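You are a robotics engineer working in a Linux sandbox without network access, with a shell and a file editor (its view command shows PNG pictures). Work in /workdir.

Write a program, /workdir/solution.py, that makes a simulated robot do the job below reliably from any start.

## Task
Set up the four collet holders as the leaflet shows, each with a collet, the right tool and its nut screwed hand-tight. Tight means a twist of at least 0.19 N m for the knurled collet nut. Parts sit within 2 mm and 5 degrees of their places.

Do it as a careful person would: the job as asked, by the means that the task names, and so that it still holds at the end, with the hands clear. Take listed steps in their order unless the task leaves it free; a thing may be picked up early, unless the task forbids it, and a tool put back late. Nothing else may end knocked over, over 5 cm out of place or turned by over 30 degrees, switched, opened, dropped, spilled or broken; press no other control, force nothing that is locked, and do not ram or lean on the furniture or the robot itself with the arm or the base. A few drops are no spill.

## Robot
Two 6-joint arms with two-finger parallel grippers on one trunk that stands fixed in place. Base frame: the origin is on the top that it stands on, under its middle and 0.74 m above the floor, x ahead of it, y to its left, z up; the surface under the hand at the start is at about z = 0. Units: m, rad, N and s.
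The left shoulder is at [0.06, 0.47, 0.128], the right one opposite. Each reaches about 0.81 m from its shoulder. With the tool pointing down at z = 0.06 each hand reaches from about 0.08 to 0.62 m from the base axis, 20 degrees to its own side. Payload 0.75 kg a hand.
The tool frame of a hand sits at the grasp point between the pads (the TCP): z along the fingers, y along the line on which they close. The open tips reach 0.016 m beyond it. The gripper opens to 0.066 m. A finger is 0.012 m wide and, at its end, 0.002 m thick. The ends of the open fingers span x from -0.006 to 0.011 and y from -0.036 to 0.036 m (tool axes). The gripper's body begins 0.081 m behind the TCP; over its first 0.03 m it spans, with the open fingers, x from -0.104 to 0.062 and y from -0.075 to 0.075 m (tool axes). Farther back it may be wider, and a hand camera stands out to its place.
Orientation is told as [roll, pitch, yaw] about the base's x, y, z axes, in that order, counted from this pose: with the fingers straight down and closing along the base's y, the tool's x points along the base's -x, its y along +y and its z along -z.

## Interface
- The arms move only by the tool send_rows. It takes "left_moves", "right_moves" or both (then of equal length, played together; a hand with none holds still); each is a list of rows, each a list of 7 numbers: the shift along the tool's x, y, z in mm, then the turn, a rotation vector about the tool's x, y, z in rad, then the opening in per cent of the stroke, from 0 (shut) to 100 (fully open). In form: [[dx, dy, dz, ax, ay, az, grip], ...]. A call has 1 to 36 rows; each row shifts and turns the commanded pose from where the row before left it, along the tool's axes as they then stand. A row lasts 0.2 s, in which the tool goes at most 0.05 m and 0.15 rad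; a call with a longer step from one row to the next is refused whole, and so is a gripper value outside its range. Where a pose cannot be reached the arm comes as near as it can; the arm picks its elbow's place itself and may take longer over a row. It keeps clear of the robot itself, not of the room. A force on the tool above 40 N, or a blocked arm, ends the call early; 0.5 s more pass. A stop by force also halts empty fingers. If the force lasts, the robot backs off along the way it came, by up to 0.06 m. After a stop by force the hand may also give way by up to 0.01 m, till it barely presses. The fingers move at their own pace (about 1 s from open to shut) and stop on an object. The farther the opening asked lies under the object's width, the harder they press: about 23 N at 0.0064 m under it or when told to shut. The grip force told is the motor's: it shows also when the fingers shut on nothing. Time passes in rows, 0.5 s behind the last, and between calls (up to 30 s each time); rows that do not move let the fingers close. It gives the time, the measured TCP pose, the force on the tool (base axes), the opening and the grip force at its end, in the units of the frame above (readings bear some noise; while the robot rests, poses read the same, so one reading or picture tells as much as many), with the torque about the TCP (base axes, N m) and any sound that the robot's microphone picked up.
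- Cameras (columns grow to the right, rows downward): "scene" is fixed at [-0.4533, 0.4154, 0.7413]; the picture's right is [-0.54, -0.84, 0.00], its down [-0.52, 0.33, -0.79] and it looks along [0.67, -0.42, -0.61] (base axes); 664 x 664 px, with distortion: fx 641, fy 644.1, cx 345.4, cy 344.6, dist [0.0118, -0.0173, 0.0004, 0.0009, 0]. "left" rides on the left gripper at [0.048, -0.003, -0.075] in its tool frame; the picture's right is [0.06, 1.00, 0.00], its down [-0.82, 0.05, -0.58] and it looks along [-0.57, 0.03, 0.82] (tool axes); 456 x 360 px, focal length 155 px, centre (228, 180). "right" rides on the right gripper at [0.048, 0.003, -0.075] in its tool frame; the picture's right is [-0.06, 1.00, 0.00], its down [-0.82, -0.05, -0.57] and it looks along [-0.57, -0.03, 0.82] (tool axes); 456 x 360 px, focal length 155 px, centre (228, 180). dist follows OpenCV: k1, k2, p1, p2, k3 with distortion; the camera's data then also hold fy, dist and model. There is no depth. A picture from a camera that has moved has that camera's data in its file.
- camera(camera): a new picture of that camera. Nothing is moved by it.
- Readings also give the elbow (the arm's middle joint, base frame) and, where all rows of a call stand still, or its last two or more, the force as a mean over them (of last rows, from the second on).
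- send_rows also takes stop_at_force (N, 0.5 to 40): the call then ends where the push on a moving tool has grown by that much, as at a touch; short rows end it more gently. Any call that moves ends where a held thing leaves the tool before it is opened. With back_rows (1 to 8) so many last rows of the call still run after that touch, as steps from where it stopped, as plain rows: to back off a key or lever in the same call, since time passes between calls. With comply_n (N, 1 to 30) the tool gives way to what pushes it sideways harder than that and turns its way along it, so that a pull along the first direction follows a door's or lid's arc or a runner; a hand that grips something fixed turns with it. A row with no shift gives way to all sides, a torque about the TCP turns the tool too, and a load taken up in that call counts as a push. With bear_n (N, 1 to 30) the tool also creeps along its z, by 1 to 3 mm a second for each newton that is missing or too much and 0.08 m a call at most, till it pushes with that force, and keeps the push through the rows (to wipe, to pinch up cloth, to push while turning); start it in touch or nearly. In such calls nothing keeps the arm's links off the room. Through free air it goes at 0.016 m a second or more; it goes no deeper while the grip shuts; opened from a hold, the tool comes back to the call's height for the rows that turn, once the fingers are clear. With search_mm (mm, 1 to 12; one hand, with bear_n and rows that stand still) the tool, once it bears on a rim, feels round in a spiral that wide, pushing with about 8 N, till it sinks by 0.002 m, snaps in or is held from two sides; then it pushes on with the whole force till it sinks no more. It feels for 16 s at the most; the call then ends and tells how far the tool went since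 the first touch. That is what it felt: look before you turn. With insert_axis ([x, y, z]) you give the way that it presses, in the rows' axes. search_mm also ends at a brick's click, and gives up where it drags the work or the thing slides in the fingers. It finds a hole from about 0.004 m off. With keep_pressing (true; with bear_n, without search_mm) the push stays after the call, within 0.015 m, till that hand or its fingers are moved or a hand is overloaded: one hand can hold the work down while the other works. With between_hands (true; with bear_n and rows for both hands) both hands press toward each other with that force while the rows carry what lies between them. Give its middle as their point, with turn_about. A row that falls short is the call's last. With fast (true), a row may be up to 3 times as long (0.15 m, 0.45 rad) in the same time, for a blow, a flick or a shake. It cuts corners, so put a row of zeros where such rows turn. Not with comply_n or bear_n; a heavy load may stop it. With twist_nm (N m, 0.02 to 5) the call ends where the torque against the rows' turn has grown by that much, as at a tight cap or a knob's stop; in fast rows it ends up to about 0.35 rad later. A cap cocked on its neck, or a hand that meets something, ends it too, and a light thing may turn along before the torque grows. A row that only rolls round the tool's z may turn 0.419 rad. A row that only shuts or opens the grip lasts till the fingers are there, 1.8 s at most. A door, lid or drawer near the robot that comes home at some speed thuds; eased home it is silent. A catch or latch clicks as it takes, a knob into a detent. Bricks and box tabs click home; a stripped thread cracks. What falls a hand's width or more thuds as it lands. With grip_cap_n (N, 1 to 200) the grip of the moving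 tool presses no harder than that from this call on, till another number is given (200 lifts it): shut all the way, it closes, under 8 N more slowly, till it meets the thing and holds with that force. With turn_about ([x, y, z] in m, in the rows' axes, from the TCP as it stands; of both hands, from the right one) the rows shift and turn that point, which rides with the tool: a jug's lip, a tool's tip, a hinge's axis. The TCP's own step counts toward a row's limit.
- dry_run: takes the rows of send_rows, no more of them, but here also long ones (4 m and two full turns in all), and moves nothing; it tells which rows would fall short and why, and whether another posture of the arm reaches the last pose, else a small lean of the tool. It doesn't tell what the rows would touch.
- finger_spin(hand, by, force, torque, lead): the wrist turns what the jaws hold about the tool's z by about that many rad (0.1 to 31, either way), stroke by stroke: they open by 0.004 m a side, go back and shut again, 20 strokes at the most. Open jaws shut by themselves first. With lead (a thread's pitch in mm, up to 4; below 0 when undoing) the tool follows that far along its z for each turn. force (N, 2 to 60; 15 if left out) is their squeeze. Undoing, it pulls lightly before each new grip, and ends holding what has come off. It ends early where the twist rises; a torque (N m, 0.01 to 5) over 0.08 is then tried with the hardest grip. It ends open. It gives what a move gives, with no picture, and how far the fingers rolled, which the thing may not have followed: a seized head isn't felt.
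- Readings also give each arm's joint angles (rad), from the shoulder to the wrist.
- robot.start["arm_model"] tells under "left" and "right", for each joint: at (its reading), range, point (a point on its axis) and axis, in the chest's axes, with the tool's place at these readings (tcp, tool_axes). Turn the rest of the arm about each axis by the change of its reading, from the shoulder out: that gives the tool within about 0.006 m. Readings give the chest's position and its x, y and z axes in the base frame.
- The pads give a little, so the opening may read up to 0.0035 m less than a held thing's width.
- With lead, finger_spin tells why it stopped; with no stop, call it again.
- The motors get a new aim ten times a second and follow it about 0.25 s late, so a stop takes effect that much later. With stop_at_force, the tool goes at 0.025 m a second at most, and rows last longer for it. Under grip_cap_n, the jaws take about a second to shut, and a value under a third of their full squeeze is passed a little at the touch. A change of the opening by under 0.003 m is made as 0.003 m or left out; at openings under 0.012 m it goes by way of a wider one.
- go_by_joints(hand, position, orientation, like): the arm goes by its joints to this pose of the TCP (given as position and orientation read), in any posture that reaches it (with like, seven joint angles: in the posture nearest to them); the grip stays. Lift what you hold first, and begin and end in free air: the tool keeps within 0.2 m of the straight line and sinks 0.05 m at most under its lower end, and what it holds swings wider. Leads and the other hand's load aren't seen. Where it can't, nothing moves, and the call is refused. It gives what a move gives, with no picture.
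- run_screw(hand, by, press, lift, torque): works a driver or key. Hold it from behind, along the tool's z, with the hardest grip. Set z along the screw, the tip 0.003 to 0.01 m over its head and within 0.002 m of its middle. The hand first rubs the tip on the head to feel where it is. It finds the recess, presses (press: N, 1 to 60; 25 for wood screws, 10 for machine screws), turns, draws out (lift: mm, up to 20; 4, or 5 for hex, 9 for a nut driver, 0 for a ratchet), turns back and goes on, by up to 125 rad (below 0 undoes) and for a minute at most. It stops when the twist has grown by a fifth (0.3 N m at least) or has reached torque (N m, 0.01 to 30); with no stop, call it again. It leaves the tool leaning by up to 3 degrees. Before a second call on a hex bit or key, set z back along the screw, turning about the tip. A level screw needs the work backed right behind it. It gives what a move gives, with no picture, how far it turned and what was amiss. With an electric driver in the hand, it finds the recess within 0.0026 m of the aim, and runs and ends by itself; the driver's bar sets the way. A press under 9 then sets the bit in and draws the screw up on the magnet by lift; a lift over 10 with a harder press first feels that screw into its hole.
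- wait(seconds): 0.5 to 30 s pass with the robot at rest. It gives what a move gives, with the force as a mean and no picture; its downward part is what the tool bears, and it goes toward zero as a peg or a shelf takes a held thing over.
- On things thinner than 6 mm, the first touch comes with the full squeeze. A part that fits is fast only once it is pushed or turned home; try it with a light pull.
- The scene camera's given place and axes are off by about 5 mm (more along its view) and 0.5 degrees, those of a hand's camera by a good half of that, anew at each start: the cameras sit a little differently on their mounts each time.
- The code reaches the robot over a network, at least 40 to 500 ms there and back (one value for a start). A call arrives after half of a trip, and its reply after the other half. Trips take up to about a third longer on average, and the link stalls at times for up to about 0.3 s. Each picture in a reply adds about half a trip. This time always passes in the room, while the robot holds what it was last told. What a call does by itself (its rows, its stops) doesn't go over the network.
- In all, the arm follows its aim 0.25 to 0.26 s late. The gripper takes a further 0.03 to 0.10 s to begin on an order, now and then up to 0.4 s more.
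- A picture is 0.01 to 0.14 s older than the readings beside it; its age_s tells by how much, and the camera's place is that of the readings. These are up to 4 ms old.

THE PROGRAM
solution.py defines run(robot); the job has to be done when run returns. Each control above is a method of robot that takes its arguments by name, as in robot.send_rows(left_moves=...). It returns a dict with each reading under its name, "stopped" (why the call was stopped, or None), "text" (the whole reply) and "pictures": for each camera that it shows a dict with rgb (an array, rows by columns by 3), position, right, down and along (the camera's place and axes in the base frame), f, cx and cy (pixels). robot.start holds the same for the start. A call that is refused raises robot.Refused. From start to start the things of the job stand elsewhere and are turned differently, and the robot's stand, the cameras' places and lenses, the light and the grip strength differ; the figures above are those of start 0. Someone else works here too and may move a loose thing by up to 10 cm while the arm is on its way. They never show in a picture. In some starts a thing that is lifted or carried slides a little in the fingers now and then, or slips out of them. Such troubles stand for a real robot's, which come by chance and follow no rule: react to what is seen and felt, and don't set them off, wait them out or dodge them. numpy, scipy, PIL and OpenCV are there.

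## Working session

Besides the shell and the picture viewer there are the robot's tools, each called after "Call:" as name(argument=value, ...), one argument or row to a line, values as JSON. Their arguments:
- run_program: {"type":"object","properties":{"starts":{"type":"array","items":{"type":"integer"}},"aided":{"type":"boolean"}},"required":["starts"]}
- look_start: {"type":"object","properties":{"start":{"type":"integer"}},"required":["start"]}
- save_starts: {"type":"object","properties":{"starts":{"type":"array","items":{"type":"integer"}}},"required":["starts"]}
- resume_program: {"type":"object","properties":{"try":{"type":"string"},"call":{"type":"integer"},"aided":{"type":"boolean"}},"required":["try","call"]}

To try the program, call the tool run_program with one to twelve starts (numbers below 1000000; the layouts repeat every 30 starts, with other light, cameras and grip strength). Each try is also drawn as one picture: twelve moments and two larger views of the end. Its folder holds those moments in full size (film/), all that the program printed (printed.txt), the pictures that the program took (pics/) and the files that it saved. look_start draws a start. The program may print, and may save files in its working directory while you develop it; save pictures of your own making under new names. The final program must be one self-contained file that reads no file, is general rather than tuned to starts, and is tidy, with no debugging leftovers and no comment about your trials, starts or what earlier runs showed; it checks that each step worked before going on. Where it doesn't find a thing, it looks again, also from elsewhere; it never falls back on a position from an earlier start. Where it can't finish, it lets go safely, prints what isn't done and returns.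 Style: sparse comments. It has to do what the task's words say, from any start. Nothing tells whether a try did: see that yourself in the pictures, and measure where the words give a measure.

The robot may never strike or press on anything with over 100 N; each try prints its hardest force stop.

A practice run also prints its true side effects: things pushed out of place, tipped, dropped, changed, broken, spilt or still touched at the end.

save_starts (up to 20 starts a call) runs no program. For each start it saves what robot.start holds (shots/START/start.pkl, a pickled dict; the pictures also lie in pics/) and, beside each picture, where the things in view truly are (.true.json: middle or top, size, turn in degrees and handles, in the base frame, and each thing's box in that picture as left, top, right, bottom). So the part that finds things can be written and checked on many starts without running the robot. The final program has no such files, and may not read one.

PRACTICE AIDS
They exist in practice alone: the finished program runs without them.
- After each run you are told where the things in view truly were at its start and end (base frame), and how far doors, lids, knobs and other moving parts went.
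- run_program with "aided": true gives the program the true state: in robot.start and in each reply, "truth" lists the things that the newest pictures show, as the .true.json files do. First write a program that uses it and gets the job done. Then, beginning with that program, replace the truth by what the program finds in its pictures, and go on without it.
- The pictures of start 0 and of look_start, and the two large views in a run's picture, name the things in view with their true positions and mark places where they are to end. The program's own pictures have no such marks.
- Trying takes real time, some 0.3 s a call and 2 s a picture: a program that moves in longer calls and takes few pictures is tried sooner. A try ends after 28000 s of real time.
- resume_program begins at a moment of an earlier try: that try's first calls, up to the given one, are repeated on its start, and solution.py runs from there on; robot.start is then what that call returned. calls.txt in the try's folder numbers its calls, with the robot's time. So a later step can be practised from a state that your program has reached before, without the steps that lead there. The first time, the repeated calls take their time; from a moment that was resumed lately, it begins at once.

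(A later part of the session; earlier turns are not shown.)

```bash
cd /workdir && sed -n 1417,1817p solution.py
```

```text
# ---------------------------------------------------------------- looking round

# x, y, z, yaw and lean of the left hand; the right one mirrors them.
RACK_VIEWS = ((0.28, 0.10, 0.3, 0, 0), (0.24, 0.04, 0.3, 0.3, 0), (0.34, 0.06, 0.3, -0.3, 0),
              (0.28, 0.16, 0.3, -1.5, 0))
BENCH_VIEWS = ((0.30, 0.12, 0.27, 0, 0.4), (0.24, 0.02, 0.25, -1.57, 0), (0.24, 0.18, 0.25, -1.57, 0),
               (0.26, 0.35, 0.25, -1.57, 0))
WIDE_VIEWS = ((0.36, 0.56, 0.3, 0.6, 0.2), (0.46, 0.32, 0.27, -0.4, 0), (0.40, 0.08, 0.27, -0.6, 0),
              (0.05, 0.22, 0.25, -2.2, 0))


class Scout:
    """Takes the hand cameras round and fills in the bench."""

    def __init__(self, planner):
        self.planner, self.bench, self.arms = planner, planner.bench, planner.arms

    def view(self, arm, x, y, z, yaw=0.0, lean=0.0):
        """A picture from a place, or from as near to it as is safe; None where the hand cannot go there."""
        goal, points = Pose([x, y, z], attitude(yaw, lean)), self.bench.points()
        for _ in range(20):
            if arm.headroom(goal) > 0.01 and hand_gap(goal, STROKE, points) > 0.03:
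                return self.picture_from(arm, goal)
            goal = goal.shifted(0.01 * unit(level(arm.shoulder - goal.p)))
        return None

    def picture_from(self, arm, goal):
        arm.opening = STROKE
        try:
            self.planner.travel(arm, goal)
        except Trouble:
            return None
        return arm.look()

    def views(self, arm, views):
        for x, y, z, yaw, lean in views:
            picture = self.view(arm, x, y * arm.sign, z, yaw * arm.sign, lean)
            if picture:
                yield picture

    def look_at(self, place):
        """A close picture from above a place, or None."""
        for height, lean, arm in product((0.065, 0.11, 0.16), (-0.25, 0.1), self.planner.nearest_arms(place)):
            held = Pose([0.02, 0, height], attitude(0, lean)).inverse()
            hand = self.planner.best_hand(arm, spun(Pose(place, np.eye(3))), held, STROKE, 0.02, 0.02)
            if hand and self.planner.route(arm, hand, STROKE):
                return self.picture_from(arm, hand)
        return None

    def calibrate(self, arm):
        """Finds the rack and learns the arm's errors from it."""
        loads = self.bench.cylinders()
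        first = next((picture for picture in self.views(arm, RACK_VIEWS) if arm.find_rack(picture, loads)), None)
        if first is None:
            raise Trouble("the rack was not found")
        pictures = [first]
        for x, y, z, yaw in ((0, 0.06, 0.17, -0.6), (0.02, 0.10, 0.17, 0.5), (-0.02, 0.2, 0.24, -1.4)):
            picture = self.view(arm, *self.bench.calibration.rack().out(np.array([x, y * arm.sign, z])), yaw * arm.sign)
            if picture:
                arm.sight_rack(picture, loads)
                pictures.append(picture)
        return pictures

    def survey(self, first=False):
        bench, pictures = self.bench, []
        for arm in self.arms:
            pictures += self.calibrate(arm) if first else []
            pictures += self.views(arm, BENCH_VIEWS)
        for picture in pictures:
            picture.arm.place(picture)
        bench.leaflet = guess_leaflet(pictures) or bench.leaflet
        bench.parts = []
        bench.note_blocks(pictures)
        bench.note_parts(pictures, bench.mistaken)
        self.study_tools()
        if any(bench.missing(kind) > 0 for kind in KINDS):
            for arm in self.arms[::-1]:
                pictures += self.views(arm, WIDE_VIEWS)
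            if len(bench.blocks) < 2:
                bench.note_blocks(pictures)
                self.study_tools()
            bench.note_parts(pictures, bench.mistaken)
            for part in bench.mistaken[::-1]:
                if bench.missing(part.kind) > 0 and not part.in_block:
                    self.examine(part.kind, level(part.frame.p))
            for kind in KINDS:
                self.search(kind, pictures)

    def study_tools(self):
        bench, pictures = self.bench, []
        if TOOL_BLOCK in bench.blocks and any(bench.missing(kind) for kind in TOOLS):
            for yaw in (0.0, 1.0, -0.8, 1.8):
                block = bench.blocks[TOOL_BLOCK]
                arm = self.planner.nearest_arms(block.p)[0]
                picture = self.view(arm, *level(block.p + 0.03 * heading(yaw), 0.16), yaw)
                frame = picture and fit_block(picture, TOOL_BLOCK, block, 8 * MM)
                if frame:
                    bench.blocks[TOOL_BLOCK] = frame
                    pictures.append(picture)
                if len(pictures) == 2:
                    break
            bench.note_tools(pictures)

    def search(self, kind, pictures):
        """Takes close looks at what may be a fallen part, till none of its kind is missing."""
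        bench, tried = self.bench, []
        while bench.missing(kind) > 0 and len(tried) < 5:
            bare = [bench.bare(picture, tried) for picture in pictures]
            score, frame = guess_lying(bare, kind, bench.is_open, (0.25, 0), 0.6, 3 * MM)
            if score < 0.3:
                break
            tried.append(frame.p + column(0.03, 0, 0.01))
            self.examine(kind, frame.p)

    def examine(self, kind, place):
        """Notes what stands at a place, or the part of a kind that lies there."""
        picture = self.look_at(place)
        if picture:
            self.bench.note_parts([picture], least=0.5)
            if self.bench.missing(kind) > 0:
                return self.bench.note_lying(picture, kind, place)
        return None


# ---------------------------------------------------------------- the job

FEELING_ROUND = np.array([(0, 0), (-2, 0), (2, 0), (0, 2), (0, -2), (-4, 0), (4, 0), (0, 0)]) * MM
SNUG, TIGHT = 0.22, 0.36        # twists as read, which holds up to 0.13 N m of the wrist's own friction


class Job:
    def __init__(self, robot):
        calibration = Calibration()
        self.bench = Bench(calibration)
        self.arms = [Arm(robot, side, calibration) for side in ("left", "right")]
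        self.planner = Planner(self.bench, self.arms)
        self.scout = Scout(self.planner)
        self.tight = []

    def sight(self, arm):
        """Looks at the held part and the rack."""
        picture = arm.look()
        if arm.part:
            arm.check_hold(picture)
            body = column(arm.part.kind.radius + 1.5 * MM, 0, arm.part.kind.height)
            picture.cover((arm.mount.inverse() @ arm.held).out(body))
        arm.sight_rack(picture, self.bench.cylinders())
        return picture

    def approach(self, plan):
        """Brings the open fingers round the part; False where a close look calls for a new plan."""
        bench, (arm, part, held, take, _, _) = self.bench, plan
        kind, posture, clear = part.kind, part.posture, headway(part, take)

        def grasp(rise=0.0):
            return hand_for(take, held, part.pose).shifted(rise * UP)

        arm.opening = opening_for(kind)
        self.planner.travel(arm, arm.above(take, clear + 0.035), part)
        if posture == LYING:
            arm.settle(grasp(clear), 1.2 * MM)
            low = grasp().out(PAD)[2]
            z = arm.lower(lambda z: grasp(z - low), low + 3 * MM, low - 6 * MM * (kind in TOOLS))
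            if kind in TOOLS:
                part.frame.p[2] = z + ((FINGER - PAD) @ arm.pose.R[2]).min()
                if part.frame.p[2] > 6 * MM:
                    raise Trouble(f"the fingers met something beside the {kind.name}")
            return True
        for spread, rise, tolerance in ((8 * MM, clear, 2 * MM), (2 * MM, 0, 2 * MM), (1.5 * MM, 0, 0.7 * MM)):
            picture = arm.look()
            there = bench.locate(picture, part, spread)
            if not there:
                bench.parts.remove(part)
                bench.mistaken.append(part)
            if rise or not there:
                bench.note_parts([picture])
            if not there and bench.missing(kind) > 0:
                raise Trouble(f"the {kind.name} is not where it was")
            if not there or part.posture != posture or hand_gap(grasp(), arm.opening, bench.points(part)) < 2 * MM:
                return False
            arm.settle(grasp(rise), tolerance)
        return True

    def pick(self, plan):
        """Grips and lifts the planned part; False where a new plan is needed."""
        arm, part, kind = plan.arm, plan.part, plan.part.kind
        if not self.approach(plan):
            return False
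        if not arm.shuts_on(kind):
            raise Trouble(f"the {kind.name} was missed")
        if kind is COLLET and part.posture == UPRIGHT and plan.stop is None and arm.width < 0.0224:
            part.posture = INVERTED
            arm.release(opening_for(kind), 0.04)
            return False
        picture = arm.look()
        if part.posture != LYING:
            self.bench.locate(picture, part, 1.5 * MM)
        self.bench.parts.remove(part)
        self.bench.lifted.append(part)
        arm.take(part, plan.held, picture)
        arm.follow([arm.pose.shifted(z * UP) for z in (0.005, 0.012, 0.02, 0.03, 0.045)])
        arm.check_hold(arm.look())
        return True

    def insert(self, arm, hand, index, mouth, end):
        """Lowers the held part into a holder, trying round about where it stands on the mouth."""
        rim, aside = self.bench.rim(index), np.zeros(3)

        def over(z):
            return hand_for(hand, arm.held, Pose(level(self.bench.holder(index), z) + aside, np.eye(3)))

        self.planner.travel(arm, arm.above(over(rim), 0.03))
        self.sight(arm)
        for x, y in FEELING_ROUND:
            aside = x * cross(UP, hand.R[:, 1]) + y * level(hand.R[:, 1])
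            arm.settle(over(rim + 0.007), 1.5 * MM)
            self.sight(arm)
            arm.settle(over(rim + 0.006))
            z = arm.lower(over, mouth, end)
            if z < (mouth + end) / 2 + MM:
                if norm(arm.miss(over(z))[:2]) > 5.5 * MM:
                    raise Trouble(f"the {arm.part.kind.name} slid off the holder")
                return
            arm.move(arm.pose.shifted((rim + 0.007 - z) * UP), 0.005)
        raise Trouble(f"the {arm.part.kind.name} does not go in")

    def seat(self, plan, index):
        """Puts the held part into a holder, lets go and makes sure that it is there."""
        bench, arm, kind = self.bench, plan.arm, plan.part.kind
        mouth, end = (NOSE_Z + 0.003, kind.seat + 0.005) if kind is NUT else (bench.rim(index), kind.seat + 0.002)
        self.insert(arm, plan.put, index, mouth, end)
        if kind is COLLET:
            arm.release(opening_for(kind), 0.02)
            seated = bench.shows_collet(self.sight(arm), index)
        else:
            arm.release(opening_for(kind))
            seated = self.feels(arm, kind, hand_for(plan.put, plan.held, bench.seat(index, kind, end - kind.seat)))
        if not seated:
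            raise Trouble(f"the {kind.name} does not sit in T{index + 1}")
        bench.loads[index].append(kind)

    def feels(self, arm, kind, hand):
        """Whether the fingers find a kind of part at a pose."""
        arm.settle(hand, 1.5 * MM)
        there = arm.shuts_on(kind)
        arm.release(opening_for(kind), 0.02)
        return there

    def set_down(self, arm, hand, pose):
        """Lowers the held part onto the surface under a pose and lets go."""
        def over(z):
            return hand_for(hand, arm.held, Pose(level(pose.p, z), pose.R))

        self.planner.travel(arm, arm.above(over(pose.p[2]), 0.06))
        arm.settle(over(pose.p[2] + 0.015), 2 * MM)
        arm.lower(over, pose.p[2] + 2 * MM, pose.p[2] - 5 * MM)
        arm.release(opening_for(arm.part.kind), 0.05)

    def relay(self, plan):
        kind, pose = plan.part.kind, plan.put @ plan.held
        self.set_down(plan.arm, plan.put, pose)
        lying = self.scout.examine(kind, level(pose.out(kind.height / 2 * UP)))
        if lying and plan.stop == LYING and lying.frame.R[:, 0] @ pose.R[:, 2] < -0.7:
            lying.frame = lying.frame @ standing(0, 0, np.pi)

    def let_go(self, plan):
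        """Frees the hand after a trouble; a part that it still holds is laid down where there is room."""
        arm, part = plan.arm, plan.part
        if arm.holds():
            tilts = np.radians([90, 70, 55]) if part.kind in TOOLS else [tilt_of(part.kind, part.posture)]
            with suppress(Trouble):
                arm.rise(0.04)
                hand = next((hand for tilt in tilts
                             for hand in self.planner.rest_hands(arm, part, arm.held, tilt, MARGINS[-1])), None)
                if hand:
                    self.set_down(arm, hand, hand @ arm.held)
        if arm.holds():
            here = arm.pose
            with suppress(Trouble):
                arm.lower(lambda z: here.shifted((z - here.out(arm.point)[2]) * UP), 0, 0)
        arm.release(opening_for(part.kind), 0.05)

    def reach_holder(self, index, kind, opening):
        """Brings the nearer hand upright over a holder; gives the arm and its pose there by the part's height."""
        bench, held = self.bench, hold_on(kind, 0)
        arm = self.planner.nearest_arms(bench.holder(index))[0]

        def around(rise, yaw=None):
            yaw = bearing(-arm.pose.R[:, 0]) if yaw is None else yaw
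            return bench.seat(index, kind, rise) @ standing(0, 0, yaw) @ held.inverse()

        arm.opening = opening
        if norm(arm.pose.p - around(0).p) > 0.04 or arm.pose.R[2, 2] > -0.99:
            self.planner.travel(arm, arm.above(around(0, 0), kind.height - kind.hold + 0.02))
            self.sight(arm)
        return arm, around

    def fell_in(self, kind, index):
        """Whether a part that left the fingers has landed in its holder."""
        if kind is not COLLET:
            arm, around = self.reach_holder(index, kind, opening_for(kind))
            return self.feels(arm, kind, around(0.004))
        picture = self.scout.look_at(self.bench.seat(index, kind, kind.height).p)
        if picture:
            picture.arm.sight_rack(picture, self.bench.cylinders())
        return bool(picture) and self.bench.shows_collet(picture, index)

    def mount(self, kind, index):
        """Gets a part of a kind into a holder; after a trouble it looks round again and starts afresh."""
        bench, troubles = self.bench, 0
        for _ in range(12):
            plan = None
            try:
                plan = self.planner.plan(kind, index)
                if self.pick(plan):
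                    if plan.stop is None:
                        return self.seat(plan, index)
                    self.relay(plan)
            except Trouble as trouble:
                print(f"T{index + 1}: {trouble}")
                troubles += 1 if plan else 2
                if plan:
                    loose = plan.part in bench.lifted and not plan.arm.holds()
                    self.let_go(plan)
                    if loose and plan.stop is None and self.fell_in(kind, index):
                        return bench.loads[index].append(kind)
                if troubles > 5:
                    break
                self.scout.survey()
        raise Trouble(f"no {kind.name} could be put in")

    def tighten(self, index):
        """Screws a nut down stroke by stroke, then twists it with fresh grips till it is surely tight."""
        opening, turned, peaks, snug = 2 * NUT.radius + 0.01, 0.0, [], False
        arm, around = self.reach_holder(index, NUT, opening)
        arm.settle(around(0.0045), 1.5 * MM)
        try:
            while turned < 40 and len(peaks) < 4 and max(peaks, default=0) < TIGHT:
                if not snug or arm.wrist > 2:
                    arm.roll(-2.8 - arm.wrist)
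                arm.settle(around(max(0, 0.0045 - turned * 0.24 * MM)), 1.2 * MM)
                if not arm.shuts_on(NUT):
                    raise Trouble("the nut is not between the fingers")
                if snug:
                    peaks.append(arm.strain(TIGHT))
                    snug = peaks[-1] > SNUG
                while arm.wrist < 2.5 and not snug:
                    angle = min(np.clip(17.5 - turned, 0.4, 2.0), 2.85 - arm.wrist)
                    arm.roll(angle, 0.3 * MM * angle)
                    turned, snug = turned + angle, arm.twist > SNUG
                arm.grip(opening)
        finally:
            arm.release(opening, 0.025)
        height = self.bench.seated_height(self.sight(arm), index, NUT)
        if max(peaks, default=0) < TIGHT - 0.05:
            raise Trouble("the nut does not get tight")
        if height is not None and height > 2.5 * MM:
            raise Trouble("the nut is tight but stands too high")
        self.tight.append(index)

    def screw_on(self, index):
        self.mount(NUT, index)
        try:
            self.tighten(index)
        except Trouble as trouble:
            print(f"T{index + 1}: {trouble}")
            self.tighten(index)

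    def work(self):
        self.scout.survey(first=True)
        steps = [(0, index, partial(self.mount, COLLET)) for index in (3, 2, 1, 0)]
        steps += [(1, index, partial(self.mount, TOOLS[index])) for index in (3, 2, 0, 1)]
        steps += [(2, index, self.screw_on) for index in range(4)]
        for stage, index, step in steps:
            if len(self.bench.loads[index]) == stage:
                try:
                    step(index)
                except Trouble as trouble:
                    print(f"T{index + 1}: {trouble}")

    def finish(self):
        for arm in self.arms:
            with suppress(Trouble):
                self.planner.park(arm)
        for index, load in enumerate(self.bench.loads):
            left = [kind.name for kind in (COLLET, TOOLS[index], NUT) if kind not in load]
            if left:
                print(f"Not done: T{index + 1} lacks its {', '.join(left)}.")
            elif index not in self.tight:
                print(f"Not done: the nut of T{index + 1} is not known to be tight.")
        if len(self.tight) == 4:
            print("All four holders are set up.")


def run(robot):
    job = Job(robot)
    try:
        job.work()
    except Trouble as trouble:
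        print(f"Stopped: {trouble}")
    job.finish()
```

Call:
run_program(
  starts=[300,302,333,366,398,429,460,491,523,554,586,617],
  aided=false,
)

```text
start 300: the program ran to its end; ended at 837 s after 729 calls; force stops 0; side effects: none; picture: runs/024_start300/film.png
truly, at the start (base frame, m): collet middle [0.176, 0.364, 0.027], turned -101.0 degrees; spot drill middle [0.307, -0.229, 0.043], turned -71.0 degrees; collet middle [0.121, 0.234, 0.017], turned -143.0 degrees; twist drill middle [0.274, -0.297, 0.05], turned -31.0 degrees; collet middle [0.364, 0.3, 0.017], turned -99.0 degrees; countersink middle [0.325, -0.28, 0.044], turned 9.0 degrees; collet middle [0.219, 0.301, 0.027], turned -50.0 degrees; reamer middle [0.256, -0.246, 0.048], turned 49.0 degrees; knurled collet nut middle [0.202, 0.113, 0.012], turned 52.0 degrees; knurled collet nut middle [0.12, 0.163, 0.012], turned 42.0 degrees; knurled collet nut middle [0.192, -0.033, 0.012], turned -76.0 degrees; knurled collet nut middle [0.093, -0.075, 0.012], turned -138.0 degrees; tool block middle [0.29, -0.263, 0.016], turned -71.0 degrees; collet block middle [0.197, 0.333, 0.01], turned -101.0 degrees; leaflet middle [0.536, 0.043, 0.133], turned -78.0 degrees
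truly, at the end (base frame, m): collet middle [0.285, 0.17, 0.072], turned -70.0 degrees; spot drill middle [0.285, 0.17, 0.083], turned -14.0 degrees; collet middle [0.285, -0.07, 0.072], turned -110.0 degrees; twist drill middle [0.285, 0.09, 0.09], turned -32.0 degrees; collet middle [0.285, 0.01, 0.072], turned -6.0 degrees; countersink middle [0.285, 0.01, 0.084], turned -6.0 degrees; collet middle [0.285, 0.09, 0.072], turned -22.0 degrees; reamer middle [0.285, -0.07, 0.088], turned 4.0 degrees; knurled collet nut middle [0.285, 0.09, 0.08], turned -139.0 degrees; knurled collet nut middle [0.285, 0.17, 0.08], turned 93.0 degrees; knurled collet nut middle [0.285, 0.01, 0.08], turned -33.0 degrees; knurled collet nut middle [0.285, -0.07, 0.08], turned 95.0 degrees; collet block middle [0.197, 0.333, 0.01], turned -101.0 degrees; tool block middle [0.29, -0.263, 0.016], turned -71.0 degrees
All four holders are set up.

start 302: the program ran to its end; ended at 950 s after 803 calls; force stops 0; side effects: none; picture: runs/024_start302/film.png
truly, at the start (base frame, m): collet middle [0.323, 0.363, 0.027], turned -53.0 degrees; spot drill middle [0.287, -0.189, 0.043], turned -70.0 degrees; collet middle [0.179, 0.285, 0.017], turned -55.0 degrees; twist drill middle [0.255, -0.258, 0.05], turned -30.0 degrees; collet middle [0.367, 0.395, 0.027], turned -19.0 degrees; countersink middle [0.306, -0.239, 0.044], turned 10.0 degrees; collet middle [0.399, 0.352, 0.027], turned -2.0 degrees; reamer middle [0.236, -0.207, 0.048], turned 50.0 degrees; knurled collet nut middle [0.182, 0.131, 0.012], turned 85.0 degrees; knurled collet nut middle [0.07, 0.135, 0.012], turned 145.0 degrees; knurled collet nut middle [0.163, 0.037, 0.012], turned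 -26.0 degrees; knurled collet nut middle [0.107, -0.045, 0.012], turned -89.0 degrees; collet block middle [0.361, 0.357, 0.01], turned -53.0 degrees; tool block middle [0.271, -0.223, 0.016], turned -70.0 degrees
truly, at the end (base frame, m): collet middle [0.285, 0.09, 0.072], turned -60.0 degrees; spot drill middle [0.285, 0.17, 0.083], turned -22.0 degrees; collet middle [0.284, -0.07, 0.072], turned -30.0 degrees; twist drill middle [0.285, 0.09, 0.09], turned -34.0 degrees; countersink middle [0.285, 0.01, 0.084], turned -15.0 degrees; reamer middle [0.285, -0.07, 0.088], turned 5.0 degrees; knurled collet nut middle [0.285, 0.09, 0.08], turned -152.0 degrees; knurled collet nut middle [0.285, 0.17, 0.08], turned -59.0 degrees; knurled collet nut middle [0.285, 0.01, 0.08], turned -20.0 degrees; knurled collet nut middle [0.285, -0.07, 0.08], turned -163.0 degrees; collet block middle [0.361, 0.357, 0.01], turned -53.0 degrees; tool block middle [0.271, -0.223, 0.016], turned -70.0 degrees
T3: stopped in row 5 (left hand): the held thing left the tool; the commanded pose is now the measured one
T1: the silver spot drill slipped out
All four holders are set up.

start 333: the program ran to its end; ended at 855 s after 724 calls; force stops 0; side effects: none; picture: runs/024_start333/film.png
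truly, at the start (base frame, m): collet middle [0.264, 0.244, 0.027], turned -84.0 degrees; spot drill middle [0.347, -0.33, 0.043], turned -86.0 degrees; collet middle [0.235, 0.189, 0.017], turned 138.0 degrees; twist drill middle [0.298, -0.388, 0.05], turned -46.0 degrees; collet middle [0.165, 0.267, 0.017], turned -71.0 degrees; countersink middle [0.352, -0.384, 0.044], turned -6.0 degrees; collet middle [0.324, 0.196, 0.027], turned -33.0 degrees; reamer middle [0.294, -0.334, 0.048], turned 34.0 degrees; knurled collet nut middle [0.143, 0.097, 0.012], turned -119.0 degrees; knurled collet nut middle [0.178, -0.038, 0.012], turned -121.0 degrees; knurled collet nut middle [0.138, -0.11, 0.012], turned -174.0 degrees; knurled collet nut middle [0.171, -0.212, 0.012], turned -99.0 degrees; collet block middle [0.294, 0.22, 0.01], turned -84.0 degrees; leaflet middle [0.554, 0.044, 0.133], turned -101.0 degrees; tool block middle [0.323, -0.359, 0.016], turned -86.0 degrees
truly, at the end (base frame, m): collet middle [0.285, -0.01, 0.072], turned -61.0 degrees; spot drill middle [0.285, 0.07, 0.083], turned 108.0 degrees; collet middle [0.285, -0.09, 0.072], turned -74.0 degrees; twist drill middle [0.285, -0.01, 0.09], turned -46.0 degrees; collet middle [0.285, 0.07, 0.072], turned -30.0 degrees; countersink middle [0.285, -0.09, 0.084], turned -6.0 degrees; collet middle [0.285, -0.17, 0.072], turned -49.0 degrees; reamer middle [0.285, -0.17, 0.088], turned 5.0 degrees; knurled collet nut middle [0.285, 0.07, 0.08], turned -65.0 degrees; knurled collet nut middle [0.285, -0.01, 0.08], turned 35.0 degrees; knurled collet nut middle [0.285, -0.09, 0.08], turned 150.0 degrees; knurled collet nut middle [0.285, -0.17, 0.08], turned -175.0 degrees; tool block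 middle [0.323, -0.359, 0.016], turned -86.0 degrees; collet block middle [0.294, 0.22, 0.01], turned -84.0 degrees
All four holders are set up.

start 366: the program ran to its end; ended at 871 s after 788 calls; force stops 0; side effects: none; picture: runs/024_start366/film.png
truly, at the start (base frame, m): collet middle [0.108, 0.279, 0.027], turned -88.0 degrees; spot drill middle [0.251, -0.264, 0.043], turned -100.0 degrees; collet middle [-0.056, 0.165, 0.017], turned 88.0 degrees; twist drill middle [0.188, -0.307, 0.05], turned -60.0 degrees; collet middle [0.337, 0.194, 0.017], turned 72.0 degrees; countersink middle [0.241, -0.317, 0.044], turned -20.0 degrees; collet middle [0.164, 0.227, 0.027], turned -37.0 degrees; reamer middle [0.198, -0.254, 0.048], turned 20.0 degrees; knurled collet nut middle [-0.02, 0.092, 0.012], turned 97.0 degrees; knurled collet nut middle [0.105, 0.026, 0.012], turned -64.0 degrees; knurled collet nut middle [0.02, -0.112, 0.012], turned 117.0 degrees; knurled collet nut middle [0.052, -0.2, 0.012], turned -151.0 degrees; leaflet middle [0.462, -0.1, 0.133], turned -102.0 degrees; collet block middle [0.136, 0.253, 0.01], turned -88.0 degrees; tool block middle [0.22, -0.285, 0.016], turned -100.0 degrees
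truly, at the end (base frame, m): collet middle [0.185, 0.12, 0.072], turned -31.0 degrees; spot drill middle [0.185, 0.12, 0.083], turned -115.0 degrees; collet middle [0.185, -0.12, 0.072], turned 164.0 degrees; twist drill middle [0.185, 0.04, 0.09], turned -89.0 degrees; collet middle [0.185, -0.04, 0.072], turned 100.0 degrees; countersink middle [0.185, -0.04, 0.084], turned -38.0 degrees; collet middle [0.185, 0.04, 0.072], turned 6.0 degrees; reamer middle [0.185, -0.12, 0.088], turned -23.0 degrees; knurled collet nut middle [0.185, 0.12, 0.08], turned 57.0 degrees; knurled collet nut middle [0.185, 0.04, 0.08], turned 117.0 degrees; knurled collet nut middle [0.185, -0.04, 0.08], turned 31.0 degrees; knurled collet nut middle [0.185, -0.12, 0.08], turned 134.0 degrees; tool block middle [0.22, -0.285, 0.016], turned -100.0 degrees; collet block middle [0.136, 0.253, 0.01], turned -88.0 degrees; leaflet middle [0.462, -0.1, 0.133], turned -102.0 degrees
T4: the arm fell short
All four holders are set up.

start 398: the program ran to its end; ended at 1029 s after 779 calls; force stops 0; side effects: none; picture: runs/024_start398/film.png
truly, at the start (base frame, m): collet middle [0.237, 0.365, 0.017], turned 156.0 degrees; spot drill middle [0.366, -0.297, 0.043], turned -82.0 degrees; collet middle [0.291, 0.192, 0.017], turned 31.0 degrees; twist drill middle [0.32, -0.358, 0.05], turned -42.0 degrees; collet middle [0.427, 0.265, 0.017], turned 169.0 degrees; countersink middle [0.374, -0.35, 0.044], turned -2.0 degrees; collet middle [0.242, 0.2, 0.017], turned 66.0 degrees; reamer middle [0.313, -0.304, 0.048], turned 38.0 degrees; knurled collet nut middle [0.191, 0.097, 0.012], turned -55.0 degrees; knurled collet nut middle [0.194, 0.003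, 0.012], turned -98.0 degrees; knurled collet nut middle [0.192, -0.145, 0.012], turned -56.0 degrees; knurled collet nut middle [0.386, -0.217, 0.012], turned -78.0 degrees; collet block middle [0.294, 0.309, 0.01], turned -94.0 degrees; leaflet middle [0.587, -0.015, 0.133], turned -96.0 degrees; tool block middle [0.343, -0.327, 0.016], turned -82.0 degrees
truly, at the end (base frame, m): collet middle [0.335, 0.119, 0.072], turned 174.0 degrees; spot drill middle [0.335, 0.119, 0.083], turned -7.0 degrees; collet middle [0.335, -0.12, 0.072], turned 31.0 degrees; twist drill middle [0.335, 0.04, 0.09], turned -57.0 degrees; collet middle [0.335, 0.041, 0.072], turned -179.0 degrees; countersink middle [0.336, -0.04, 0.084], turned -6.0 degrees; reamer middle [0.335, -0.12, 0.088], turned 7.0 degrees; knurled collet nut middle [0.335, 0.12, 0.08], turned -68.0 degrees; knurled collet nut middle [0.335, 0.04, 0.08], turned -48.0 degrees; knurled collet nut middle [0.335, -0.04, 0.08], turned -22.0 degrees; knurled collet nut middle [0.335, -0.12, 0.08], turned -3.0 degrees; tool block middle [0.343, -0.327, 0.016], turned -82.0 degrees; collet block middle [0.294, 0.309, 0.01], turned -94.0 degrees
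All four holders are set up.

start 429: the program ran to its end; ended at 844 s after 750 calls; force stops 0; side effects: none; picture: runs/024_start429/film.png
truly, at the start (base frame, m): collet middle [0.148, 0.336, 0.017], turned -48.0 degrees; spot drill middle [0.283, -0.303, 0.043], turned -117.0 degrees; collet middle [0.184, 0.248, 0.017], turned 128.0 degrees; twist drill middle [0.21, -0.326, 0.05], turned -77.0 degrees; collet middle [0.202, 0.426, 0.017], turned -131.0 degrees; countersink middle [0.258, -0.351, 0.044], turned -37.0 degrees; collet middle [0.403, 0.13, 0.017], turned -81.0 degrees; reamer middle [0.235, -0.278, 0.048], turned 3.0 degrees; knurled collet nut middle [0.229, 0.158, 0.012], turned -123.0 degrees; knurled collet nut middle [0.169, 0.069, 0.012], turned 124.0 degrees; knurled collet nut middle [0.19, -0.007, 0.012], turned 158.0 degrees; knurled collet nut middle [0.234, -0.166, 0.012], turned -98.0 degrees; collet block middle [0.3, 0.28, 0.01], turned -90.0 degrees; leaflet middle [0.584, -0.011, 0.133], turned -79.0 degrees; tool block middle [0.246, -0.315, 0.016], turned -117.0 degrees
truly, at the end (base frame, m): collet middle [0.335, 0.04, 0.072], turned -2.0 degrees; spot drill middle [0.335, 0.12, 0.083], turned -148.0 degrees; twist drill middle [0.335, 0.04, 0.09], turned -108.0 degrees; collet middle [0.335, 0.12, 0.072], turned -129.0 degrees; countersink middle [0.335, -0.04, 0.084], turned -39.0 degrees; reamer middle [0.335, -0.12, 0.088], turned -26.0 degrees; knurled collet nut middle [0.335, 0.12, 0.08], turned -47.0 degrees; knurled collet nut middle [0.335, 0.04, 0.08], turned -179.0 degrees; knurled collet nut middle [0.335, -0.04, 0.08], turned 119.0 degrees; knurled collet nut middle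 [0.335, -0.12, 0.08], turned 174.0 degrees; tool block middle [0.246, -0.315, 0.016], turned -117.0 degrees; collet block middle [0.3, 0.28, 0.01], turned -90.0 degrees
All four holders are set up.

start 460: the program ran to its end; ended at 872 s after 735 calls; force stops 0; side effects: none; picture: runs/024_start460/film.png
truly, at the start (base frame, m): collet middle [0.103, 0.107, 0.017], turned -66.0 degrees; spot drill middle [0.342, -0.384, 0.043], turned -114.0 degrees; collet middle [0.126, 0.031, 0.017], turned 152.0 degrees; twist drill middle [0.271, -0.412, 0.05], turned -74.0 degrees; collet middle [0.452, 0.114, 0.017], turned -149.0 degrees; countersink middle [0.32, -0.434, 0.044], turned -34.0 degrees; collet middle [0.327, 0.153, 0.027], turned -39.0 degrees; reamer middle [0.293, -0.362, 0.048], turned 6.0 degrees; knurled collet nut middle [0.245, 0.037, 0.012], turned 32.0 degrees; knurled collet nut middle [0.162, -0.046, 0.012], turned -75.0 degrees; knurled collet nut middle [0.211, -0.161, 0.012], turned 180.0 degrees; knurled collet nut middle [0.256, -0.248, 0.012], turned 71.0 degrees; leaflet middle [0.535, -0.195, 0.133], turned -104.0 degrees; tool block middle [0.307, -0.398, 0.016], turned -114.0 degrees; collet block middle [0.3, 0.18, 0.01], turned -90.0 degrees
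truly, at the end (base frame, m): collet middle [0.335, -0.14, 0.072], turned -141.0 degrees; spot drill middle [0.335, 0.02, 0.083], turned -126.0 degrees; collet middle [0.335, -0.22, 0.072], turned 79.0 degrees; twist drill middle [0.335, -0.061, 0.09], turned -72.0 degrees; collet middle [0.335, -0.061, 0.072], turned -120.0 degrees; countersink middle [0.335, -0.14, 0.084], turned -37.0 degrees; collet middle [0.335, 0.02, 0.072], turned -8.0 degrees; reamer middle [0.335, -0.22, 0.088], turned -10.0 degrees; knurled collet nut middle [0.335, 0.02, 0.08], turned -154.0 degrees; knurled collet nut middle [0.335, -0.06, 0.08], turned 166.0 degrees; knurled collet nut middle [0.335, -0.14, 0.08], turned 61.0 degrees; knurled collet nut middle [0.335, -0.22, 0.08], turned -162.0 degrees; tool block middle [0.307, -0.398, 0.016], turned -114.0 degrees; collet block middle [0.3, 0.18, 0.01], turned -90.0 degrees; leaflet middle [0.535, -0.195, 0.133], turned -104.0 degrees
All four holders are set up.

start 491: the program ran to its end; ended at 1217 s after 842 calls; force stops 0; side effects: none; picture: runs/024_start491/film.png
truly, at the start (base frame, m): collet middle [0.376, 0.277, 0.027], turned -68.0 degrees; spot drill middle [0.385, -0.33, 0.043], turned -125.0 degrees; collet middle [0.225, 0.089, 0.017], turned 177.0 degrees; twist drill middle [0.31, -0.344, 0.05], turned -85.0 degrees; collet middle [0.426, 0.297, 0.027], turned -34.0 degrees; countersink middle [0.355, -0.375, 0.044], turned -45.0 degrees; collet middle [0.447, 0.247, 0.027], turned -17.0 degrees; reamer middle [0.341, -0.3, 0.048], turned -5.0 degrees; knurled collet nut middle [0.246, 0.016, 0.012], turned 80.0 degrees; knurled collet nut middle [0.164, -0.039, 0.012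], turned 108.0 degrees; knurled collet nut middle [0.259, -0.078, 0.012], turned -179.0 degrees; knurled collet nut middle [0.169, -0.155, 0.012], turned -122.0 degrees; tool block middle [0.348, -0.337, 0.016], turned -125.0 degrees; collet block middle [0.412, 0.262, 0.01], turned -68.0 degrees; leaflet middle [0.63, 0.023, 0.133], turned -99.0 degrees
truly, at the end (base frame, m): collet middle [0.335, -0.09, 0.072], turned -99.0 degrees; spot drill middle [0.335, 0.07, 0.083], turned -139.0 degrees; collet middle [0.335, 0.07, 0.072], turned -139.0 degrees; twist drill middle [0.335, -0.01, 0.09], turned -101.0 degrees; collet middle [0.335, -0.01, 0.072], turned -20.0 degrees; countersink middle [0.335, -0.09, 0.084], turned -30.0 degrees; reamer middle [0.335, -0.17, 0.088], turned -19.0 degrees; knurled collet nut middle [0.335, 0.07, 0.08], turned -150.0 degrees; knurled collet nut middle [0.335, -0.01, 0.08], turned 49.0 degrees; knurled collet nut middle [0.335, -0.09, 0.08], turned 66.0 degrees; knurled collet nut middle [0.335, -0.17, 0.08], turned -174.0 degrees; tool block middle [0.348, -0.337, 0.016], turned -124.0 degrees; collet block middle [0.412, 0.262, 0.01], turned -68.0 degrees
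T1: no collet is within reach
All four holders are set up.

start 523: the program ran to its end; ended at 1023 s after 768 calls; force stops 0; side effects: none; picture: runs/024_start523/film.png
truly, at the start (base frame, m): collet middle [0.191, 0.303, 0.027], turned -77.0 degrees; spot drill middle [0.251, -0.245, 0.043], turned -89.0 degrees; collet middle [0.36, 0.176, 0.017], turned 152.0 degrees; twist drill middle [0.198, -0.3, 0.05], turned -49.0 degrees; collet middle [0.397, 0.34, 0.017], turned 55.0 degrees; countersink middle [0.252, -0.299, 0.044], turned -9.0 degrees; collet middle [0.437, 0.102, 0.017], turned 32.0 degrees; reamer middle [0.197, -0.246, 0.048], turned 31.0 degrees; knurled collet nut middle [0.228, 0.15, 0.012], turned -123.0 degrees; knurled collet nut middle [0.178, 0.007, 0.012], turned -168.0 degrees; knurled collet nut middle [0.227, -0.078, 0.012], turned 49.0 degrees; knurled collet nut middle [0.135, -0.136, 0.012], turned 16.0 degrees; collet block middle [0.223, 0.283, 0.01], turned -77.0 degrees; tool block middle [0.225, -0.273, 0.016], turned -89.0 degrees; leaflet middle [0.615, 0.097, 0.133], turned -104.0 degrees
truly, at the end (base frame, m): collet middle [0.334, 0.04, 0.072], turned -30.0 degrees; spot drill middle [0.335, 0.12, 0.083], turned -163.0 degrees; twist drill middle [0.334, 0.04, 0.09], turned -35.0 degrees; collet middle [0.335, 0.12, 0.072], turned 60.0 degrees; countersink middle [0.335, -0.04, 0.084], turned -39.0 degrees; collet middle [0.335, -0.12, 0.072], turned 79.0 degrees; reamer middle [0.335, -0.12, 0.088], turned -15.0 degrees; knurled collet nut middle [0.335, 0.12, 0.08], turned -60.0 degrees; knurled collet nut middle [0.335, 0.04, 0.08], turned -108.0 degrees; knurled collet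 nut middle [0.335, -0.04, 0.08], turned -86.0 degrees; knurled collet nut middle [0.335, -0.12, 0.08], turned -36.0 degrees; collet block middle [0.223, 0.283, 0.01], turned -77.0 degrees; tool block middle [0.225, -0.273, 0.016], turned -89.0 degrees
T1: the nut is not where it was
All four holders are set up.

start 554: the program ran to its end; ended at 1506 s after 1235 calls; force stops 1, the hardest at 42 N; side effects: none; picture: runs/024_start554/film.png
truly, at the start (base frame, m): collet middle [0.376, 0.186, 0.027], turned -119.0 degrees; spot drill middle [0.431, -0.331, 0.043], turned -112.0 degrees; collet middle [0.097, 0.042, 0.017], turned -48.0 degrees; twist drill middle [0.361, -0.362, 0.05], turned -72.0 degrees; collet middle [0.29, 0.16, 0.017], turned 176.0 degrees; countersink middle [0.411, -0.381, 0.044], turned -32.0 degrees; collet middle [0.397, 0.112, 0.027], turned -68.0 degrees; reamer middle [0.381, -0.311, 0.048], turned 8.0 degrees; knurled collet nut middle [0.242, 0.042, 0.012], turned 148.0 degrees; knurled collet nut middle [0.23, -0.037, 0.012], turned -43.0 degrees; knurled collet nut middle [0.122, -0.097, 0.012], turned 174.0 degrees; knurled collet nut middle [0.138, -0.258, 0.012], turned -46.0 degrees; collet block middle [0.386, 0.149, 0.01], turned -119.0 degrees; leaflet middle [0.576, 0.031, 0.133], turned -87.0 degrees; tool block middle [0.396, -0.346, 0.016], turned -112.0 degrees
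truly, at the end (base frame, m): collet middle [0.335, 0.019, 0.072], turned -90.0 degrees; spot drill middle [0.335, 0.019, 0.083], turned -110.0 degrees; twist drill middle [0.335, -0.06, 0.09], turned -69.0 degrees; countersink middle [0.335, -0.14, 0.084], turned -32.0 degrees; collet middle [0.335, -0.14, 0.072], turned -46.0 degrees; reamer middle [0.334, -0.22, 0.088], turned 150.0 degrees; knurled collet nut middle [0.335, 0.02, 0.08], turned -131.0 degrees; knurled collet nut middle [0.335, -0.06, 0.08], turned 142.0 degrees; knurled collet nut middle [0.335, -0.14, 0.08], turned 134.0 degrees; knurled collet nut middle [0.335, -0.22, 0.08], turned -158.0 degrees; tool block middle [0.396, -0.346, 0.016], turned -112.0 degrees; collet block middle [0.386, 0.149, 0.01], turned -119.0 degrees
T4: the black reamer does not go in
T4: the black reamer does not go in
T4: the arm fell short
T4: stopped in row 3 (right hand): the force on the tool passed its limit at 42 N (the readings are from after the stop); the commanded pose is now the measured one
Not done: the nut of T4 is not known to be tight.

start 586: the program ran to its end; ended at 931 s after 830 calls; force stops 0; side effects: none; picture: runs/024_start586/film.png
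truly, at the start (base frame, m): collet middle [0.153, 0.343, 0.027], turned -103.0 degrees; spot drill middle [0.417, -0.237, 0.043], turned -120.0 degrees; collet middle [0.248, 0.159, 0.017], turned 118.0 degrees; twist drill middle [0.343, -0.257, 0.05], turned -80.0 degrees; collet middle [0.312, 0.358, 0.017], turned 32.0 degrees; countersink middle [0.39, -0.284, 0.044], turned -40.0 degrees; collet middle [0.194, 0.279, 0.027], turned -52.0 degrees; reamer middle [0.37, -0.21, 0.048], turned 0.0 degrees; knurled collet nut middle [0.253, 0.091, 0.012], turned 79.0 degrees; knurled collet nut middle [0.187, 0.126, 0.012], turned 93.0 degrees; knurled collet nut middle [0.162, 0.044, 0.012], turned 150.0 degrees; knurled collet nut middle [0.19, -0.066, 0.012], turned 2.0 degrees; collet block middle [0.174, 0.311, 0.01], turned -103.0 degrees; tool block middle [0.38, -0.247, 0.016], turned -120.0 degrees; leaflet middle [0.582, -0.006, 0.133], turned -85.0 degrees
truly, at the end (base frame, m): collet middle [0.335, 0.09, 0.072], turned -61.0 degrees; spot drill middle [0.335, 0.17, 0.083], turned -167.0 degrees; twist drill middle [0.335, 0.09, 0.09], turned -80.0 degrees; collet middle [0.335, 0.17, 0.072], turned 46.0 degrees; countersink middle [0.335, 0.01, 0.084], turned -40.0 degrees; collet middle [0.335, 0.009, 0.072], turned -2.0 degrees; reamer middle [0.335, -0.07, 0.088], turned -33.0 degrees; knurled collet nut middle [0.335, 0.09, 0.08], turned -176.0 degrees; knurled collet nut middle [0.335, 0.17, 0.08], turned 173.0 degrees; knurled collet nut middle [0.335, 0.01, 0.08], turned -80.0 degrees; knurled collet nut middle [0.335, -0.07, 0.08], turned -113.0 degrees; collet block middle [0.174, 0.311, 0.01], turned -102.0 degrees; tool block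 middle [0.379, -0.247, 0.016], turned -120.0 degrees
All four holders are set up.

start 617: the program ran to its end; ended at 884 s after 768 calls; force stops 0; side effects: none; picture: runs/024_start617/film.png
truly, at the start (base frame, m): collet middle [0.195, 0.289, 0.027], turned -103.0 degrees; spot drill middle [0.192, -0.273, 0.043], turned -66.0 degrees; collet middle [0.193, 0.125, 0.017], turned -173.0 degrees; twist drill middle [0.165, -0.344, 0.05], turned -26.0 degrees; collet middle [0.42, 0.232, 0.017], turned 135.0 degrees; countersink middle [0.214, -0.322, 0.044], turned 14.0 degrees; collet middle [0.325, 0.213, 0.017], turned -89.0 degrees; reamer middle [0.143, -0.295, 0.048], turned 54.0 degrees; knurled collet nut middle [0.113, 0.037, 0.012], turned -166.0 degrees; knurled collet nut middle [0.184, 0.004, 0.012], turned -175.0 degrees; knurled collet nut middle [0.155, -0.093, 0.012], turned 39.0 degrees; knurled collet nut middle [0.124, -0.174, 0.012], turned -44.0 degrees; leaflet middle [0.471, -0.1, 0.133], turned -92.0 degrees; collet block middle [0.215, 0.257, 0.01], turned -103.0 degrees; tool block middle [0.179, -0.309, 0.016], turned -66.0 degrees
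truly, at the end (base frame, m): collet middle [0.285, 0.07, 0.072], turned -61.0 degrees; spot drill middle [0.285, 0.07, 0.083], turned 55.0 degrees; collet middle [0.285, -0.169, 0.072], turned 122.0 degrees; twist drill middle [0.285, -0.01, 0.09], turned -57.0 degrees; collet middle [0.285, -0.01, 0.072], turned 122.0 degrees; countersink middle [0.285, -0.09, 0.084], turned -15.0 degrees; collet middle [0.285, -0.09, 0.072], turned -73.0 degrees; reamer middle [0.285, -0.17, 0.088], turned 9.0 degrees; knurled collet nut middle [0.285, 0.07, 0.08], turned -98.0 degrees; knurled collet nut middle [0.285, -0.01, 0.08], turned -34.0 degrees; knurled collet nut middle [0.285, -0.09, 0.08], turned 57.0 degrees; knurled collet nut middle [0.285, -0.17, 0.08], turned -160.0 degrees; tool block middle [0.179, -0.309, 0.016], turned -66.0 degrees; collet block middle [0.215, 0.257, 0.01], turned -103.0 degrees; leaflet middle [0.471, -0.1, 0.133], turned -92.0 degrees
All four holders are set up.
```

```bash
cd /workdir && ls runs/024_start554 runs/024_start554/pics | head -30; wc -l runs/024_start554/calls.txt; tail -40 runs/024_start554/calls.txt | cut -c1-260; cat dev/pv.py
```

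```text
runs/024_start554:
calls.txt
film
film.png
pics
printed.txt
solution.py

runs/024_start554/pics:
000_left.json
000_left.png
000_right.json
000_right.png
000_scene.json
000_scene.png
006_left.json
006_left.png
010_left.json
010_left.png
013_left.json
013_left.png
018_left.json
018_left.png
022_left.json
022_left.png
026_left.json
026_left.png
029_left.json
029_left.png
033_left.json
1235 runs/024_start554/calls.txt
1196 1451.4 s send_rows
1197 1452.5 s send_rows
1198 1456.0 s send_rows
1199 1456.9 s send_rows
1200 1457.8 s send_rows
1201 1459.4 s send_rows
1202 1461.1 s send_rows
1203 1462.9 s send_rows
1204 1464.6 s send_rows
1205 1465.7 s send_rows
1206 1469.2 s send_rows
1207 1470.1 s send_rows
1208 1471.1 s send_rows
1209 1472.7 s send_rows
1210 1473.9 s send_rows
1211 1474.8 s send_rows
1212 1475.7 s send_rows
1213 1476.6 s send_rows
1214 1477.5 s send_rows
1215 1478.4 s send_rows
1216 1479.3 s send_rows
1217 1480.8 s send_rows
1218 1482.4 s send_rows
1219 1483.3 s send_rows
1220 1484.2 s send_rows
1221 1485.7 s send_rows
1222 1486.9 s send_rows
1223 1488.0 s send_rows
1224 1488.8 s send_rows
1225 1491.2 s send_rows
1226 1492.0 s send_rows
1227 1493.0 s send_rows
1228 1494.5 s send_rows
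1229 1496.5 s send_rows
1230 1498.0 s send_rows
1231 1499.4 s send_rows
1232 1500.3 s send_rows
1233 1501.4 s send_rows
1234 1501.6 s dry_run
1235 1506.3 s send_rows
import sys;sys.path.insert(0,'/workdir/dev')
import cv2,glob,os,numpy as np
from plot import grid
# pv.py run:n,n ... program's own pictures; env B=x0,y0,x1,y1,f,cols
x0,y0,x1,y1,f,cols=eval(os.environ.get('B','78,0,378,230,1.3,3'));ims=[]
for a in sys.argv[1:]:
    run,ns=a.split(':')
    for n in ns.split(','):
        im=cv2.imread(glob.glob(f'/workdir/runs/{run}/pics/{int(n):03d}_*.png')[0]);im=(255*(im/255)**.75).astype(np.uint8)
        im=cv2.resize(im[y0:y1,x0:x1],None,fx=f,fy=f,interpolation=cv2.INTER_CUBIC).copy();cv2.putText(im,run[9:]+':'+n,(2,14),0,.5,(0,255,0));ims.append(im)
grid(ims,cols,'/workdir/v/a.png')
```

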